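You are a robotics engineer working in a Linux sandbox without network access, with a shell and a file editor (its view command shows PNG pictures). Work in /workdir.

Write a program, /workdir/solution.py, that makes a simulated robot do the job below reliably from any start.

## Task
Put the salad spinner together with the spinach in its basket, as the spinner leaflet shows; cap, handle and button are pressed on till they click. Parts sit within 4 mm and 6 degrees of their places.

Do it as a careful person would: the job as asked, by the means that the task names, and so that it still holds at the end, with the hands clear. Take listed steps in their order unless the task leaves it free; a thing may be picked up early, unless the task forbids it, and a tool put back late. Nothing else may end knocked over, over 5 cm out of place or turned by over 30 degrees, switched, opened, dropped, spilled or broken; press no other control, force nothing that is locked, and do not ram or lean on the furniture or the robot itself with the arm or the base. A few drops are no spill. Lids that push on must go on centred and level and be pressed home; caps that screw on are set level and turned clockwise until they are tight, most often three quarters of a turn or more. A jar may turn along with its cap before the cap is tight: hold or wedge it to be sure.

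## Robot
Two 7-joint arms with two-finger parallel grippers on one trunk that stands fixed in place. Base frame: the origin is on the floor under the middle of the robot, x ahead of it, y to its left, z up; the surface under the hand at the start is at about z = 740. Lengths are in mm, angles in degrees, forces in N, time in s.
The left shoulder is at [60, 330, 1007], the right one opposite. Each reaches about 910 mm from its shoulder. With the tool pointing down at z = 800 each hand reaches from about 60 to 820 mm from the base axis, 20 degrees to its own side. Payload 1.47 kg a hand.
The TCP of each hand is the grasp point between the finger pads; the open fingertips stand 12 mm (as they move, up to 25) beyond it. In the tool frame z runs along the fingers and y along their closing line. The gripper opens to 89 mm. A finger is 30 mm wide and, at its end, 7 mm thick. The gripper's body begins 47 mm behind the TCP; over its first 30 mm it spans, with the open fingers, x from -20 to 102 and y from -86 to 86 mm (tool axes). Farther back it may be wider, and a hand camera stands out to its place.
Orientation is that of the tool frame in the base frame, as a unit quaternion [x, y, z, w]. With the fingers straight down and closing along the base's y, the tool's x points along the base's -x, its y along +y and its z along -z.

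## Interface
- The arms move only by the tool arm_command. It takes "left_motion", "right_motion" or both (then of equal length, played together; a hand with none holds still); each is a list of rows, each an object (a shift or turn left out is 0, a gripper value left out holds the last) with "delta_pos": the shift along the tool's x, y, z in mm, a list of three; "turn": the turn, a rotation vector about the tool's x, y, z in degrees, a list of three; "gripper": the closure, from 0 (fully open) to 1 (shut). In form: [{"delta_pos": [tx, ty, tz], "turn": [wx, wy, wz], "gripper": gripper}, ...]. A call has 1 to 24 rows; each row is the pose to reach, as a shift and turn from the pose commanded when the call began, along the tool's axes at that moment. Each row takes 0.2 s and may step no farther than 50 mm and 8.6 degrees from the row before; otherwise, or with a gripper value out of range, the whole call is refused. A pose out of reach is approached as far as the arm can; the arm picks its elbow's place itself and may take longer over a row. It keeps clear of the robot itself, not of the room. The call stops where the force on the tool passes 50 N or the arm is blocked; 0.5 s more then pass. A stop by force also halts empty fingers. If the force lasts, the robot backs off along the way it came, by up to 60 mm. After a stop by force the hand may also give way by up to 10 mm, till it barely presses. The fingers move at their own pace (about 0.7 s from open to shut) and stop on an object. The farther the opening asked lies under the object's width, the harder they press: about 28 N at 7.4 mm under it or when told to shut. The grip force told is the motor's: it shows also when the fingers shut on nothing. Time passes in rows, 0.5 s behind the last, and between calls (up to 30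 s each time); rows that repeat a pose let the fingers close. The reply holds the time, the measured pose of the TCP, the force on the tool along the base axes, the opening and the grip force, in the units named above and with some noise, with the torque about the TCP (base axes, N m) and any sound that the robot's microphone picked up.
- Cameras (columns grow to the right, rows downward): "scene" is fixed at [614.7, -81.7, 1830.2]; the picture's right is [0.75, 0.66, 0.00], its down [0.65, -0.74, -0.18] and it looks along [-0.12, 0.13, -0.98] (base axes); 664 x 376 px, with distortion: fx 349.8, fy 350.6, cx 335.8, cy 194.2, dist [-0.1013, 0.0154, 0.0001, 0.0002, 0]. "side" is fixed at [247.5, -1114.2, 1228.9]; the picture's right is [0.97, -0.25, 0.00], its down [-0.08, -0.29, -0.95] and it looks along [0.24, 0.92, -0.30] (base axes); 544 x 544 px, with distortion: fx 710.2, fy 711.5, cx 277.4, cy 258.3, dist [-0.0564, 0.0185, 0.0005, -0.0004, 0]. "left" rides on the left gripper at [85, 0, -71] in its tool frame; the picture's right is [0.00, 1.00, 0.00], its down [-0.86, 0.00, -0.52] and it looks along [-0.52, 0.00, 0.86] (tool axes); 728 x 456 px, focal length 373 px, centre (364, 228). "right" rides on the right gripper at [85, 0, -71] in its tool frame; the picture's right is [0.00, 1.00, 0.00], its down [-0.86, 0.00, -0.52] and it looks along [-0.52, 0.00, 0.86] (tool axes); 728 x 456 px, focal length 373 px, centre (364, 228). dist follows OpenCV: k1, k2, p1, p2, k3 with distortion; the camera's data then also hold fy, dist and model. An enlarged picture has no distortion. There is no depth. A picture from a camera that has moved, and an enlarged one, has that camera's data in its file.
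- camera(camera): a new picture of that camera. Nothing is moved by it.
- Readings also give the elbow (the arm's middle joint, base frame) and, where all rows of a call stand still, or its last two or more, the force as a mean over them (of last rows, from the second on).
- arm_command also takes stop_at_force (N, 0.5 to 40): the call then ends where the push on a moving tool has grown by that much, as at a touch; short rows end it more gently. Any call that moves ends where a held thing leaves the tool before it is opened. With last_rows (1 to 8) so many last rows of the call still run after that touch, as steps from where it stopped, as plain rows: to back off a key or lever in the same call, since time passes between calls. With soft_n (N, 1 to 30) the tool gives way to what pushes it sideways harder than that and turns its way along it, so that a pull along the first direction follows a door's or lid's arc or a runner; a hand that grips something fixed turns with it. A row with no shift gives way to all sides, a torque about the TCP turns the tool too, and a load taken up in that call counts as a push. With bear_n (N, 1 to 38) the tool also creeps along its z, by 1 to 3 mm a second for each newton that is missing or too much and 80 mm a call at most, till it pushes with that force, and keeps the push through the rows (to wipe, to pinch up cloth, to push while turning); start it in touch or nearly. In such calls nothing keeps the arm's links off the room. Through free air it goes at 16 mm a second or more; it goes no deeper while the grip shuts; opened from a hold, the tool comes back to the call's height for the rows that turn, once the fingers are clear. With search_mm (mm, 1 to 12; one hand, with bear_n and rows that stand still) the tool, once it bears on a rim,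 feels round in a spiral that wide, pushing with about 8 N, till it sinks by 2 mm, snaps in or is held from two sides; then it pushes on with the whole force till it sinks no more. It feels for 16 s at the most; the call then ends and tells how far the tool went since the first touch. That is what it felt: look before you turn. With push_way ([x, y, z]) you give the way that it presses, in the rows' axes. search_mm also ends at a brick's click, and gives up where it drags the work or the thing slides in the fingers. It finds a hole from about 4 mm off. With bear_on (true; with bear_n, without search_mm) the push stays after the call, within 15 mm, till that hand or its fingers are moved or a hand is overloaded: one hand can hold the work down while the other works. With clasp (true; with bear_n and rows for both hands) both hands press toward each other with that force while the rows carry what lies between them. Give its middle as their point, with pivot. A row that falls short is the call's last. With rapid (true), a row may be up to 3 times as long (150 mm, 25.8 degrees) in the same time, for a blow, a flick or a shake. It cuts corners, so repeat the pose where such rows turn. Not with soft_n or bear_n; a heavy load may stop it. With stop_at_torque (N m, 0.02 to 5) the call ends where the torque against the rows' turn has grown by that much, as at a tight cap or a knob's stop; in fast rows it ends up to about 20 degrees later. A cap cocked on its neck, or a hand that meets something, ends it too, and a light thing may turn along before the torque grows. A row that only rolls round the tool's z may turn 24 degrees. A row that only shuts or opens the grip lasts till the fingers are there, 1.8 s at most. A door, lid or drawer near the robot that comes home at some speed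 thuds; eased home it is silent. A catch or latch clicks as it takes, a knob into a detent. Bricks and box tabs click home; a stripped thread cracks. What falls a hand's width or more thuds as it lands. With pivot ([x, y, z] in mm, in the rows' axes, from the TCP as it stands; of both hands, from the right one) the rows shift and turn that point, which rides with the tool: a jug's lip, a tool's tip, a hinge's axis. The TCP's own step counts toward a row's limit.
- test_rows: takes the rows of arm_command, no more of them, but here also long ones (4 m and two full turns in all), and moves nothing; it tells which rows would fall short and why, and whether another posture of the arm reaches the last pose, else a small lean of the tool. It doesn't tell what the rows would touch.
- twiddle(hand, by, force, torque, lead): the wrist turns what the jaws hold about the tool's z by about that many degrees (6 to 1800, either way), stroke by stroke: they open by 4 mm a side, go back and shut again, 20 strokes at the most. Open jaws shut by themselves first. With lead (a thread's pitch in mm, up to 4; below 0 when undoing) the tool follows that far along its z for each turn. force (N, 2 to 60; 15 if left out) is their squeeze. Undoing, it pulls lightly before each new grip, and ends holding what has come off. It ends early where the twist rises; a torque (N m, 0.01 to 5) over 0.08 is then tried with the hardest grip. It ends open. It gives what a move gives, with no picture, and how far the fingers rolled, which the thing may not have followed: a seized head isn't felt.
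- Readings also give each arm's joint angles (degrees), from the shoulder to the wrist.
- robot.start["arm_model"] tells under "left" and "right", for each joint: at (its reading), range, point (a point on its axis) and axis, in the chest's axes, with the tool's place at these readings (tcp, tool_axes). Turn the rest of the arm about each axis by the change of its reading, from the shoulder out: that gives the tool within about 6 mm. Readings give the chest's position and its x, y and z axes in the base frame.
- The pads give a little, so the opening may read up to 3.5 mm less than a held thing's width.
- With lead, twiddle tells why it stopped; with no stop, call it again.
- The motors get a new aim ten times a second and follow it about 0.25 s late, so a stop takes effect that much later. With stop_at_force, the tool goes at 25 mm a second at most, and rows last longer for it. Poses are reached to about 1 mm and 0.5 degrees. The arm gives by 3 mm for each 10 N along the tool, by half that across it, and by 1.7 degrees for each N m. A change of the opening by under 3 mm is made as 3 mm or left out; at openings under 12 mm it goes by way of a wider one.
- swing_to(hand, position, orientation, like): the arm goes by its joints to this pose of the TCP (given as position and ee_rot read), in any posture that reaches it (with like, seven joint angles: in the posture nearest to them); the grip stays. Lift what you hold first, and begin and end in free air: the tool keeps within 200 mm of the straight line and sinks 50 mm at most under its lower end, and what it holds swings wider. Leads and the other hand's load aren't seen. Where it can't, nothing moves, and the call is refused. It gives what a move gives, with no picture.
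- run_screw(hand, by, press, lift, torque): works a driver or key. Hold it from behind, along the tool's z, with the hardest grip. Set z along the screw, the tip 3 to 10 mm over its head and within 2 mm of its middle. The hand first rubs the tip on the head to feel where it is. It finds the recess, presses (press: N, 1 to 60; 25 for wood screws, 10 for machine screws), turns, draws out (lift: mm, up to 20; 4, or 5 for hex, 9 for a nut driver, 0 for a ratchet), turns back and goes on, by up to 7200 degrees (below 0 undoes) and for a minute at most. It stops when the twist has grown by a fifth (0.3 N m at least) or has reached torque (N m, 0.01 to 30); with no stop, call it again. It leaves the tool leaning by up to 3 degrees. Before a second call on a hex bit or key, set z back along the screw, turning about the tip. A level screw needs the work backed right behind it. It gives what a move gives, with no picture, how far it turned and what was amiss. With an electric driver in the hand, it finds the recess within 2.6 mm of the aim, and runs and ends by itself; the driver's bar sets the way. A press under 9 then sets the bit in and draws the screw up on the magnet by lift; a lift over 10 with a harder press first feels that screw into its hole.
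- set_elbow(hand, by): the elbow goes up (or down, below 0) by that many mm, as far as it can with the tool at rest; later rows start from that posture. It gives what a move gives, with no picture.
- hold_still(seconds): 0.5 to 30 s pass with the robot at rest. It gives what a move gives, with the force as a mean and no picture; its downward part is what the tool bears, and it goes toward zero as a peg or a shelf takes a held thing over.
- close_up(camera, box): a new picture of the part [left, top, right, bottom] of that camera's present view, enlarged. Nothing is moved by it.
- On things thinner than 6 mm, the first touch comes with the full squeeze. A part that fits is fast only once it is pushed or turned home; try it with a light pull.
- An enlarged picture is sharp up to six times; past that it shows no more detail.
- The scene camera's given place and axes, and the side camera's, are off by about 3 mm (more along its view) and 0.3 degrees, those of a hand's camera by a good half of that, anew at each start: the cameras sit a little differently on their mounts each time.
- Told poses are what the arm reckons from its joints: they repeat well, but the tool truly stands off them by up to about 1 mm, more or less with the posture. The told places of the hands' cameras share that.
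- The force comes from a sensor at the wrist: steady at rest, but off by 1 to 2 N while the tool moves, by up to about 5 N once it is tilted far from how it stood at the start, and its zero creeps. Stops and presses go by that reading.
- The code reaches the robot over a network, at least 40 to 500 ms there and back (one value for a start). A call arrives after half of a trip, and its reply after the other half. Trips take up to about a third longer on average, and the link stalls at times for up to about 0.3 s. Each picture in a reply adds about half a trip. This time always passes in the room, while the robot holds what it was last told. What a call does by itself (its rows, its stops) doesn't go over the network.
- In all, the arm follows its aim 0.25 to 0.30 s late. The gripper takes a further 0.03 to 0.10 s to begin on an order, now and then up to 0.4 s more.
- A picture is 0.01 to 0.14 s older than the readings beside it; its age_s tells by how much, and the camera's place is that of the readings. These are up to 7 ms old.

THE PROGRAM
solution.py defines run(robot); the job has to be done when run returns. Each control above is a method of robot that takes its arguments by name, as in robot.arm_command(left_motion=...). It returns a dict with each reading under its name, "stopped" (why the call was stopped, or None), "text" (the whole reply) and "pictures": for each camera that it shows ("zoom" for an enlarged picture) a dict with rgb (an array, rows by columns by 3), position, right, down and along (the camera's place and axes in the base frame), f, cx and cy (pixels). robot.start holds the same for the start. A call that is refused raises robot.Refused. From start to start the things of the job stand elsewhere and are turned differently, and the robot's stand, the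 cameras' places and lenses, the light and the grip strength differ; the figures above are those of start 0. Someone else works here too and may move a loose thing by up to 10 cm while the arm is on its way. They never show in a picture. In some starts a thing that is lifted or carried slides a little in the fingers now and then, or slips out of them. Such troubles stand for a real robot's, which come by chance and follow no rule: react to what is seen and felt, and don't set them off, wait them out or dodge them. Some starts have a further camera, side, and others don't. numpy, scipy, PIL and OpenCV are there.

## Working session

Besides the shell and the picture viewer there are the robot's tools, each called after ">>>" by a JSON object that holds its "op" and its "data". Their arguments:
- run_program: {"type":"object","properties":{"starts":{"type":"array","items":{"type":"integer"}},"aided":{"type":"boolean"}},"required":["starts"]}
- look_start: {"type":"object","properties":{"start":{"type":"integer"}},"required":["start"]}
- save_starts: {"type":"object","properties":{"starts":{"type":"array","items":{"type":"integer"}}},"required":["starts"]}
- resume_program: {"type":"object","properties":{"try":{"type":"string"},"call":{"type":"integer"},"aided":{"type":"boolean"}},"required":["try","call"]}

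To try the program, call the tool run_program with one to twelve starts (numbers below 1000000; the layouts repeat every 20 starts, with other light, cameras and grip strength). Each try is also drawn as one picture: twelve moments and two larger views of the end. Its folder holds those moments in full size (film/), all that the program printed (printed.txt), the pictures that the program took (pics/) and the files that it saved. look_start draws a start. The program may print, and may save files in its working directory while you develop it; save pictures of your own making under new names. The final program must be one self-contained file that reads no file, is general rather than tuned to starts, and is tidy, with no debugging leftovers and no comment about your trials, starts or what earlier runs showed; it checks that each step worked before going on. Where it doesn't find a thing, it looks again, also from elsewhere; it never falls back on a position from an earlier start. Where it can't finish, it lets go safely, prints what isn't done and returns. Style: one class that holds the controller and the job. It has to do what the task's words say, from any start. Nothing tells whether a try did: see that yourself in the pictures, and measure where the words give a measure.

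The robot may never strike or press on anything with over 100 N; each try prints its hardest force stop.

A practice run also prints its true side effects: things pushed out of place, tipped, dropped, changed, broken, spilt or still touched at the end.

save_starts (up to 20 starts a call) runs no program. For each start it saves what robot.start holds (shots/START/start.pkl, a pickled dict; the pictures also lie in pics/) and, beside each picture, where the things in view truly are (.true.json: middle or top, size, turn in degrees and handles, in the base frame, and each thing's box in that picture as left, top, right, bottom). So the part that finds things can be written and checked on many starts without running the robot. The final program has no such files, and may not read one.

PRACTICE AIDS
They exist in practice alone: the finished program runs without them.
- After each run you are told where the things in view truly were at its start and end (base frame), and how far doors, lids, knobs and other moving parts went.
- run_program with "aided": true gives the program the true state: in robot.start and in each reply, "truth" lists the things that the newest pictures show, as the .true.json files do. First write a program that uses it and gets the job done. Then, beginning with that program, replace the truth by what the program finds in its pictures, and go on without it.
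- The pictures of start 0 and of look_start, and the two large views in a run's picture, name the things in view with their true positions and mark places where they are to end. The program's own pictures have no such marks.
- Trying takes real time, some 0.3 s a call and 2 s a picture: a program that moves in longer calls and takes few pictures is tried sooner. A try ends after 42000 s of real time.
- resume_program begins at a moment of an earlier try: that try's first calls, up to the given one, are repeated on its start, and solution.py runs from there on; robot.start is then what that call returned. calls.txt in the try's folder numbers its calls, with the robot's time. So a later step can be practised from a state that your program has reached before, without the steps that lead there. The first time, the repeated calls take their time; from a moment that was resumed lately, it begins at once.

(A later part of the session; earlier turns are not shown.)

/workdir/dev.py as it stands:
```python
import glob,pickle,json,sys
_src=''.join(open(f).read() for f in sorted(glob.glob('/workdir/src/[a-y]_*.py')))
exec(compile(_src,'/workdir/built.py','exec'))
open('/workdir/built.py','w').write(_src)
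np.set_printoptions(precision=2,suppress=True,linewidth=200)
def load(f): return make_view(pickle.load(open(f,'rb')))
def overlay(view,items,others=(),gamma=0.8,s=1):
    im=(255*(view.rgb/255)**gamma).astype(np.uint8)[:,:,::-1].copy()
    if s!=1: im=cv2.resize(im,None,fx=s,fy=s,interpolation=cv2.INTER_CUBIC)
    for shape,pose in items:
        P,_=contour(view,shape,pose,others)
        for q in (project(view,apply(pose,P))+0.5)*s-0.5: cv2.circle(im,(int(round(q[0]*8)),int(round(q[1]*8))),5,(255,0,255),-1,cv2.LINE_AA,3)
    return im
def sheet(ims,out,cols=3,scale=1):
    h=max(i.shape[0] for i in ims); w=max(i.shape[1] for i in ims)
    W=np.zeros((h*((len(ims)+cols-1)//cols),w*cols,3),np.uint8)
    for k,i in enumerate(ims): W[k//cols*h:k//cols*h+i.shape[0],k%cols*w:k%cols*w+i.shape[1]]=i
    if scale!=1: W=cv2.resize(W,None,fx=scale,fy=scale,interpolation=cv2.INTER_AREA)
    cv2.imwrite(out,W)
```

```bash
cd /workdir; n=$(grep -n "was stopped" runs/037_start202/log.txt | head -1| cut -d: -f1); sed -n "$((n-9)),$((n+9))p" runs/037_start202/log.txt | sed -E 's/\["(left|right) joints allow[^"]*"(, )?\]?//; s/ +/ /g; s/hand out of reach, approached as far as the arm can/OOR/' | grep -v "SPOTS\|pose_near" | cut -c1-330
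```

```text
361 651s r fetch/take/rise 1 [ 419.9 -254.9 792.2] yaw -135 lean 0 F [ 0.1 -0.1 -0.3] o 25.6 28.0 J 104 -18 -95 148 -33 35 -9 
362 652s r fetch/take/rise 2 [ 420.2 -254.5 805.1] yaw -135 lean 0 F [-0.3 -0.2 0.2] o 25.6 27.9 J 97 -18 -88 148 -32 37 -10 
363 654s r put/travel 1 [ 420. -254.3 808. ] yaw -135 lean 0 F [-0.2 0.1 -0.3] o 25.6 28.2 J 96 -19 -87 148 -32 38 -10 
364 658s r put/travel 17 [463.9 90.6 931.8] yaw -138 lean 0 F [ 0. -0.4 0.1] o 25.6 27.7 J 175 -48 -106 89 -46 79 32 
365 659s r put/travel/feel 2 [464.7 89.8 921.6] yaw -139 lean 1 F [-0.3 0. 0.1] o 25.6 27.4 J 176 -48 -107 89 -47 78 32 
 MEASURE measure_hold put button #91 score 0.75 z 880.5 err [ 0.2 0. -0.5] yaw 0.0 lean 0.4/0 true [465.0, 90.0, 896.0]
 MEASURE sight_seat run lid #92 score 0.69 z 828.9 err [ 1.3 -0.5 -0.6] yaw -0.3 lean 0.0/0 true [498.0, 74.0, 846.0]
 SEAT button #92 True z 829.0 err [ 1.3 -0.5 -0.5] yaw -0.3 lean 0.0/0 true [498.0, 74.0, 846.0]
368 661s r put 5 [473.9 98. 921. ] yaw -139 lean 0 F [-0.1 -0.1 -0.3] o 25.6 27.6 J 175 -66 -91 84 -66 92 38 ['right OOR: row 2 (row 2: joint 1 at its end (1 is at the shoulder); short by 8.0 mm and 0.0 degrees)']
PRINT Trying again: the right arm was stopped: out of reach.
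369 662s r put/travel 4 [472.5 99.5 921.5] yaw -142 lean 0 F [-0.1 -0.2 -0.1] o 25.6 27.9 J 176 -67 -90 84 -67 93 43 ['right OOR: row 1 (row 1: joint 1 at its end (1 is at the shoulder); short by 4.0 mm and 4.0 degrees)']
370 663s r put/travel 4 [470.1 101. 921.6] yaw -147 lean 0 F [ 0.1 -0.2 -0.8] o 25.6 27.3 J 176 -66 -90 84 -66 92 48 ['right OOR: row 1 (row 1: joint 1 at its end (1 is at the shoulder); short by 3.0 mm and 2.0 degrees)']
371 668s r put/travel/unwind 18 [ 398.8 -261.1 1057.7] yaw -168 lean 0 F [-0.6 0.3 -0.2] o 25.6 27.7 J 106 -70 -49 122 -49 110 51 
372 SWING right [10.7, -25.6, 0.6, 126.3, 0.5, 79.3, -0.7] None
373 676s r put/travel 21 [454.3 113.1 920. ] yaw -169 lean 0 F [-0.1 0.2 0.3] o 25.6 28.0 J 33 27 19 89 -9 65 43 
 MEASURE measure_hold put button #93 score 0.71 z 879.5 err [ 0.3 0.1 -0.5] yaw 0.0 lean 0.5/0 true [455.0, 113.0, 895.0]
 MEASURE sight_seat run lid #94 score 0.61 z 828.9 err [ 1.3 0. -0.6] yaw -0.3 lean 0.0/0 true [498.0, 74.0, 846.0]
 SEAT button #94 True z 829.0 err [ 1.3 0. -0.5] yaw -0.3 lean 0.0/0 true [498.0, 74.0, 846.0]
376 678s r put 5 [500.7 123.4 917.7] yaw -169 lean 1 F [-0.5 -0.1 -0.2] o 25.6 27.9 J 33 36 18 77 -10 69 40 
```

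>>> {"op": "run_program", "data": {"starts": [225,228,229,230,231,232], "aided": true}}

```text
start 225: the program ran to its end; ended at 653 s after 372 calls; force stops 0; side effects: none; picture: runs/038_start225/film.png
truly, at the start (base frame, mm): spinner bowl middle [643.0, 36.0, 788.0], turned -94.0 degrees; spinner basket middle [708.0, 248.0, 780.0], turned -91.0 degrees; bunch of fresh spinach middle [776.0, 363.0, 764.0], turned -133.0 degrees; bunch of fresh spinach middle [684.0, 375.0, 764.0], turned -31.0 degrees; bunch of fresh spinach middle [526.0, 204.0, 764.0], turned -87.0 degrees; drive disc middle [576.0, 354.0, 765.0], turned -91.0 degrees; spinner lid middle [701.0, -198.0, 760.0], turned -90.0 degrees; small gear middle [706.0, -322.0, 752.0], turned -80.0 degrees; crank wheel middle [528.0, -136.0, 757.0], turned 105.0 degrees; axle cap middle [576.0, -307.0, 751.0], turned -47.0 degrees; crank handle middle [536.0, -295.0, 755.0], turned 78.0 degrees; brake button middle [626.0, -317.0, 759.0], turned 115.0 degrees; grey tray middle [648.0, -240.0, 745.0], turned -90.0 degrees
truly, at the end (base frame, mm): spinner bowl middle [643.0, 36.0, 788.0], turned -94.0 degrees; spinner basket middle [642.0, 36.0, 784.0], turned -90.0 degrees; bunch of fresh spinach middle [609.0, 48.0, 771.0], turned -164.0 degrees; bunch of fresh spinach middle [668.0, 58.0, 771.0], turned -60.0 degrees; bunch of fresh spinach middle [641.0, 5.0, 771.0], turned -105.0 degrees; drive disc middle [642.0, 36.0, 835.0], turned -89.0 degrees; spinner lid middle [642.0, 35.0, 846.0], turned -93.0 degrees; small gear middle [642.0, 36.0, 847.0], turned -89.0 degrees; crank wheel middle [640.0, -8.0, 853.0], turned -94.0 degrees; axle cap middle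 [639.0, -8.0, 861.0], turned -126.0 degrees; crank handle middle [639.0, -28.0, 871.0], turned 151.0 degrees; brake button middle [644.0, 85.0, 855.0], turned 141.0 degrees; grey tray middle [648.0, -240.0, 745.0], turned -90.0 degrees; grey tray middle [643.0, 301.0, 745.0], turned -91.0 degrees; spinner leaflet middle [949.0, -26.0, 873.0], turned -89.0 degrees
The salad spinner is together.

start 228: the program ran to its end; ended at 599 s after 375 calls; force stops 0; side effects: none; picture: runs/038_start228/film.png
truly, at the start (base frame, mm): spinner bowl middle [565.0, 112.0, 788.0], turned -89.0 degrees; spinner basket middle [614.0, 348.0, 780.0], turned -90.0 degrees; bunch of fresh spinach middle [674.0, 520.0, 764.0], turned -17.0 degrees; bunch of fresh spinach middle [588.0, 475.0, 764.0], turned -30.0 degrees; bunch of fresh spinach middle [468.0, 330.0, 764.0], turned -77.0 degrees; drive disc middle [480.0, 452.0, 765.0], turned -90.0 degrees; spinner lid middle [597.0, -103.0, 760.0], turned -89.0 degrees; small gear middle [635.0, -220.0, 752.0], turned -57.0 degrees; crank wheel middle [451.0, -37.0, 757.0], turned 68.0 degrees; axle cap middle [547.0, -262.0, 751.0], turned -24.0 degrees; crank handle middle [464.0, -140.0, 755.0], turned 133.0 degrees; brake button middle [450.0, -276.0, 759.0], turned 58.0 degrees; grey tray middle [544.0, -146.0, 745.0], turned -89.0 degrees; grey tray middle [548.0, 400.0, 745.0], turned -90.0 degrees
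truly, at the end (base frame, mm): spinner bowl middle [566.0, 112.0, 788.0], turned -89.0 degrees; spinner basket middle [566.0, 112.0, 784.0], turned -90.0 degrees; bunch of fresh spinach middle [595.0, 129.0, 771.0], turned -62.0 degrees; bunch of fresh spinach middle [567.0, 82.0, 771.0], turned -75.0 degrees; bunch of fresh spinach middle [539.0, 127.0, 771.0], turned -104.0 degrees; drive disc middle [566.0, 110.0, 835.0], turned -90.0 degrees; spinner lid middle [565.0, 111.0, 846.0], turned -90.0 degrees; small gear middle [566.0, 111.0, 847.0], turned -90.0 degrees; crank wheel middle [565.0, 68.0, 853.0], turned -90.0 degrees; axle cap middle [565.0, 69.0, 861.0], turned 6.0 degrees; crank handle middle [566.0, 48.0, 871.0], turned -50.0 degrees; brake button middle [565.0, 161.0, 855.0], turned 43.0 degrees; grey tray middle [544.0, -146.0, 745.0], turned -89.0 degrees; grey tray middle [548.0, 400.0, 745.0], turned -90.0 degrees; spinner leaflet middle [818.0, 93.0, 873.0], turned -91.0 degrees
The salad spinner is together.

start 229: the program ran to its end; ended at 712 s after 404 calls; force stops 0; side effects: none; picture: runs/038_start229/film.png
truly, at the start (base frame, mm): spinner bowl middle [611.0, 84.0, 788.0], turned -95.0 degrees; spinner basket middle [714.0, 298.0, 780.0], turned -90.0 degrees; bunch of fresh spinach middle [759.0, 461.0, 764.0], turned 106.0 degrees; bunch of fresh spinach middle [688.0, 425.0, 764.0], turned -30.0 degrees; bunch of fresh spinach middle [597.0, 256.0, 764.0], turned 143.0 degrees; drive disc middle [580.0, 402.0, 765.0], turned -90.0 degrees; spinner lid middle [678.0, -142.0, 760.0], turned -88.0 degrees; small gear middle [751.0, -292.0, 752.0], turned -6.0 degrees; crank wheel middle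 [524.0, -110.0, 757.0], turned -48.0 degrees; axle cap middle [636.0, -289.0, 751.0], turned 121.0 degrees; crank handle middle [518.0, -200.0, 755.0], turned -53.0 degrees; brake button middle [571.0, -288.0, 759.0], turned -88.0 degrees; grey tray middle [648.0, 350.0, 745.0], turned -90.0 degrees; grey tray middle [627.0, -186.0, 745.0], turned -88.0 degrees
truly, at the end (base frame, mm): spinner bowl middle [612.0, 83.0, 788.0], turned -96.0 degrees; spinner basket middle [612.0, 84.0, 784.0], turned -90.0 degrees; bunch of fresh spinach middle [637.0, 97.0, 771.0], turned 104.0 degrees; bunch of fresh spinach middle [611.0, 53.0, 771.0], turned -66.0 degrees; bunch of fresh spinach middle [589.0, 106.0, 771.0], turned 126.0 degrees; drive disc middle [612.0, 83.0, 835.0], turned -91.0 degrees; spinner lid middle [611.0, 82.0, 846.0], turned -92.0 degrees; small gear middle [611.0, 83.0, 847.0], turned 89.0 degrees; crank wheel middle [610.0, 39.0, 853.0], turned -90.0 degrees; axle cap middle [609.0, 39.0, 861.0], turned 149.0 degrees; crank handle middle [609.0, 19.0, 871.0], turned -87.0 degrees; brake button middle [613.0, 132.0, 855.0], turned -90.0 degrees; grey tray middle [627.0, -186.0, 745.0], turned -88.0 degrees; grey tray middle [648.0, 350.0, 745.0], turned -90.0 degrees
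Trying again: the spinach is no longer where it was.
Trying again: the disc has slipped out of the fingers.
The salad spinner is together.

start 230: the program ran to its end; ended at 640 s after 368 calls; force stops 0; side effects: none; picture: runs/038_start230/film.png
truly, at the start (base frame, mm): spinner bowl middle [571.0, -12.0, 788.0], turned -82.0 degrees; spinner basket middle [608.0, 198.0, 780.0], turned -90.0 degrees; bunch of fresh spinach middle [650.0, 373.0, 764.0], turned 127.0 degrees; bunch of fresh spinach middle [582.0, 325.0, 764.0], turned -30.0 degrees; bunch of fresh spinach middle [474.0, 170.0, 764.0], turned -142.0 degrees; drive disc middle [474.0, 301.0, 765.0], turned -90.0 degrees; spinner lid middle [601.0, -248.0, 760.0], turned -90.0 degrees; small gear middle [534.0, -393.0, 752.0], turned -147.0 degrees; crank wheel middle [448.0, -210.0, 757.0], turned -50.0 degrees; axle cap middle [583.0, -390.0, 751.0], turned -90.0 degrees; crank handle middle [434.0, -358.0, 755.0], turned 0.0 degrees; brake button middle [664.0, -422.0, 759.0], turned 132.0 degrees; grey tray middle [548.0, -290.0, 745.0], turned -90.0 degrees; grey tray middle [542.0, 249.0, 745.0], turned -90.0 degrees
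truly, at the end (base frame, mm): spinner bowl middle [571.0, -12.0, 788.0], turned -82.0 degrees; spinner basket middle [571.0, -13.0, 784.0], turned -84.0 degrees; bunch of fresh spinach middle [543.0, 4.0, 771.0], turned 81.0 degrees; bunch of fresh spinach middle [597.0, 6.0, 771.0], turned -60.0 degrees; bunch of fresh spinach middle [570.0, -45.0, 771.0], turned -158.0 degrees; drive disc middle [571.0, -13.0, 835.0], turned -90.0 degrees; spinner lid middle [570.0, -13.0, 846.0], turned -94.0 degrees; small gear middle [571.0, -13.0, 847.0], turned -90.0 degrees; crank wheel middle [568.0, -55.0, 853.0], turned -93.0 degrees; axle cap middle [567.0, -55.0, 861.0], turned -34.0 degrees; crank handle middle [566.0, -76.0, 871.0], turned -85.0 degrees; brake button middle [573.0, 37.0, 855.0], turned 129.0 degrees; grey tray middle [542.0, 249.0, 745.0], turned -90.0 degrees; grey tray middle [548.0, -290.0, 745.0], turned -90.0 degrees; spinner leaflet middle [841.0, 30.0, 873.0], turned -93.0 degrees
The salad spinner is together.

start 231: the program ran to its end; ended at 534 s after 322 calls; force stops 0; side effects: none; picture: runs/038_start231/film.png
truly, at the start (base frame, mm): spinner bowl middle [602.0, -12.0, 788.0], turned -88.0 degrees; spinner basket middle [702.0, 202.0, 780.0], turned -88.0 degrees; bunch of fresh spinach middle [740.0, 350.0, 764.0], turned -88.0 degrees; bunch of fresh spinach middle [673.0, 328.0, 764.0], turned -28.0 degrees; bunch of fresh spinach middle [543.0, 160.0, 764.0], turned 32.0 degrees; drive disc middle [566.0, 302.0, 765.0], turned -88.0 degrees; spinner lid middle [674.0, -231.0, 760.0], turned -89.0 degrees; small gear middle [620.0, -365.0, 752.0], turned -70.0 degrees; crank wheel middle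 [528.0, -240.0, 757.0], turned -10.0 degrees; axle cap middle [735.0, -363.0, 751.0], turned -28.0 degrees; crank handle middle [525.0, -309.0, 755.0], turned -103.0 degrees; brake button middle [681.0, -394.0, 759.0], turned 24.0 degrees; grey tray middle [635.0, 252.0, 745.0], turned -88.0 degrees
truly, at the end (base frame, mm): spinner bowl middle [602.0, -12.0, 788.0], turned -88.0 degrees; spinner basket middle [602.0, -12.0, 784.0], turned -122.0 degrees; bunch of fresh spinach middle [740.0, 350.0, 764.0], turned -88.0 degrees; bunch of fresh spinach middle [673.0, 328.0, 764.0], turned -28.0 degrees; bunch of fresh spinach middle [543.0, 160.0, 764.0], turned 32.0 degrees; drive disc middle [566.0, 302.0, 765.0], turned -88.0 degrees; spinner lid middle [674.0, -231.0, 760.0], turned -89.0 degrees; small gear middle [620.0, -365.0, 752.0], turned -70.0 degrees; crank wheel middle [528.0, -240.0, 757.0], turned -10.0 degrees; axle cap middle [735.0, -363.0, 751.0], turned -28.0 degrees; crank handle middle [525.0, -309.0, 755.0], turned -103.0 degrees; brake button middle [681.0, -394.0, 759.0], turned 24.0 degrees; grey tray middle [622.0, -274.0, 745.0], turned -89.0 degrees; grey tray middle [635.0, 252.0, 745.0], turned -88.0 degrees
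Trying again: the basket has slipped out of the fingers.
Trying again: the basket is not to be seen.
Trying again: the basket is not to be seen.
Trying again: the basket is not to be seen.
Trying again: the basket is not to be seen.
Trying again: the basket is not to be seen.
Trying again: the basket is not to be seen.
Trying again: the basket is not to be seen.
Trying again: the basket is not to be seen.
Trying again: the basket is not to be seen.
Trying again: the basket is not to be seen.
Stopped because the basket is not to be seen. Not yet in place: basket, spinach, spinach, spinach, disc, lid, gear, wheel, cap, handle, button

start 232: the program ran to its end; ended at 575 s after 373 calls; force stops 0; side effects: none; picture: runs/038_start232/film.png
truly, at the start (base frame, mm): spinner bowl middle [451.0, 32.0, 788.0], turned -76.0 degrees; spinner basket middle [514.0, 248.0, 780.0], turned -90.0 degrees; bunch of fresh spinach middle [628.0, 394.0, 760.0], turned -143.0 degrees; bunch of fresh spinach middle [520.0, 418.0, 764.0], turned -155.0 degrees; bunch of fresh spinach middle [353.0, 210.0, 764.0], turned 30.0 degrees; drive disc middle [380.0, 352.0, 765.0], turned -90.0 degrees; spinner lid middle [501.0, -198.0, 760.0], turned -90.0 degrees; small gear middle [545.0, -345.0, 752.0], turned 158.0 degrees; crank wheel middle [343.0, -196.0, 757.0], turned -76.0 degrees; axle cap middle [356.0, -300.0, 751.0], turned 14.0 degrees; crank handle middle [324.0, -269.0, 755.0], turned 44.0 degrees; brake button middle [413.0, -372.0, 759.0], turned 144.0 degrees; grey tray middle [448.0, -240.0, 745.0], turned -90.0 degrees; grey tray middle [448.0, 300.0, 745.0], turned -90.0 degrees; spinner leaflet middle [741.0, -27.0, 873.0], turned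 -90.0 degrees
truly, at the end (base frame, mm): spinner bowl middle [451.0, 32.0, 788.0], turned -76.0 degrees; spinner basket middle [450.0, 32.0, 784.0], turned -89.0 degrees; bunch of fresh spinach middle [422.0, 45.0, 771.0], turned 172.0 degrees; bunch of fresh spinach middle [449.0, 1.0, 771.0], turned 162.0 degrees; bunch of fresh spinach middle [473.0, 54.0, 771.0], turned 15.0 degrees; drive disc middle [452.0, 32.0, 835.0], turned -89.0 degrees; spinner lid middle [451.0, 31.0, 846.0], turned -91.0 degrees; small gear middle [451.0, 32.0, 847.0], turned -180.0 degrees; crank wheel middle [451.0, -12.0, 853.0], turned -90.0 degrees; axle cap middle [451.0, -11.0, 861.0], turned -18.0 degrees; crank handle middle [451.0, -32.0, 871.0], turned 54.0 degrees; brake button middle [452.0, 81.0, 855.0], turned 144.0 degrees; grey tray middle [448.0, 300.0, 745.0], turned -90.0 degrees; grey tray middle [448.0, -240.0, 745.0], turned -90.0 degrees; spinner leaflet middle [741.0, -27.0, 873.0], turned -90.0 degrees
The salad spinner is together.
```

```bash
cd /workdir; grep -E "basket" runs/038_start231/log.txt | grep -E "confirm|pose_among|gauge|DONE" | head -14 | cut -c1-150; grep -E "confirm basket" runs/038_start231/log.txt | awk '{print $5,$7}' | tr '\n' ' '; k=$(grep -m1 "confirm basket" runs/038_start231/log.txt | grep -oE "#[0-9]+" | tr -d '#'); k2=$(grep -m1 "confirm basket" runs/038_start232/log.txt | grep -oE "#[0-9]+" | tr -d '#'); python3 rv.py 2 0.7 038_start231:$k 038_start232:$k2
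```

```text
Traceback (most recent call last):
  File "/workdir/rv.py", line 24, in <module>
    ims.append(show(vload(r,int(a))))
                            ~~~^^^
ValueError: invalid literal for int() with base 10: ''
```

View /workdir/v.png

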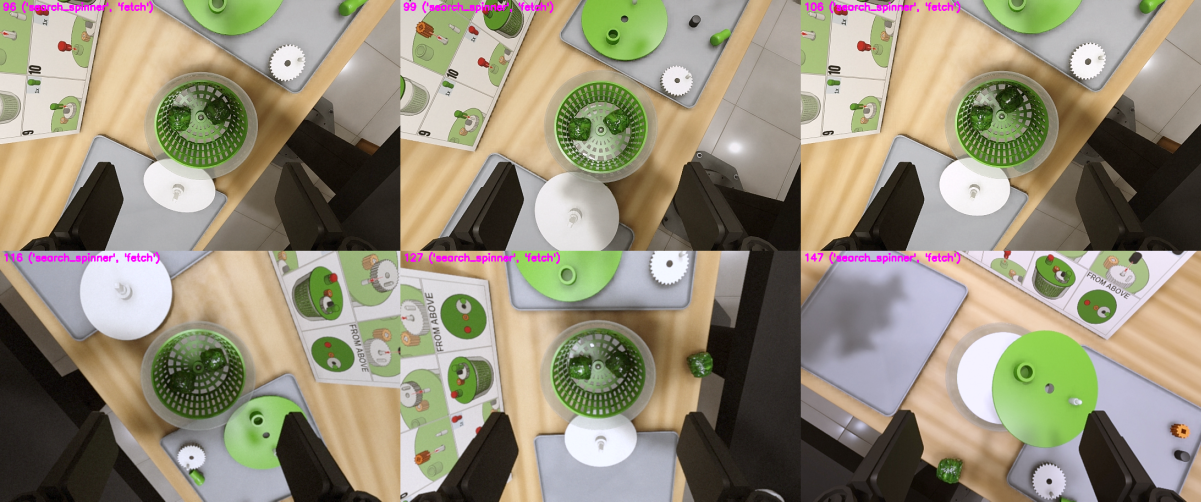

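```bash
cd /workdir && ls && wc -l src/*.py
```

```text
__pycache__
body.py
build.sh
built.py
bundle.py
conf.pkl
dev.py
dr.py
e1.py
e2.py
e3.py
e4.py
ed.py
exp_left.py
ja.py
lg.sh
lib2.py
lib_explore.py
m_scene0.png
m_scene1.png
m_side0.png
m_side1.png
measure.py
mk.sh
models.py
mont.py
p1.txt
p2.txt
p3.txt
pics
plans.py
runs
rv.py
shots
slides.py
sm.sh
solution.py
src
src_026
start0
sv.py
t1.out
t1.py
t10.py
t11.py
t12.py
t13.py
t14.py
t15.py
t16.py
t17.py
t18.py
t19.py
t2.py
t20.py
t21.py
t22.py
t23.py
t24.py
t25.py
t26.py
t27.py
t28.py
t29.py
t3.py
t30.py
t31.py
t32.py
t33.py
t34.py
t4.py
t40.py
t41.py
t42.py
t43.py
t44.py
t45.py
t5.py
t6.py
t7.py
t8.py
t9.py
tails
tumbled.pkl
v.png
v2.png
v3.png
v4.png
vl.py
   70 src/a_geometry.py
  113 src/b_shapes.py
   53 src/c_parts.py
  124 src/d_vision.py
  147 src/e_search.py
   94 src/f_arm.py
  151 src/g_plan.py
  755 src/h_job.py
 1507 total
```

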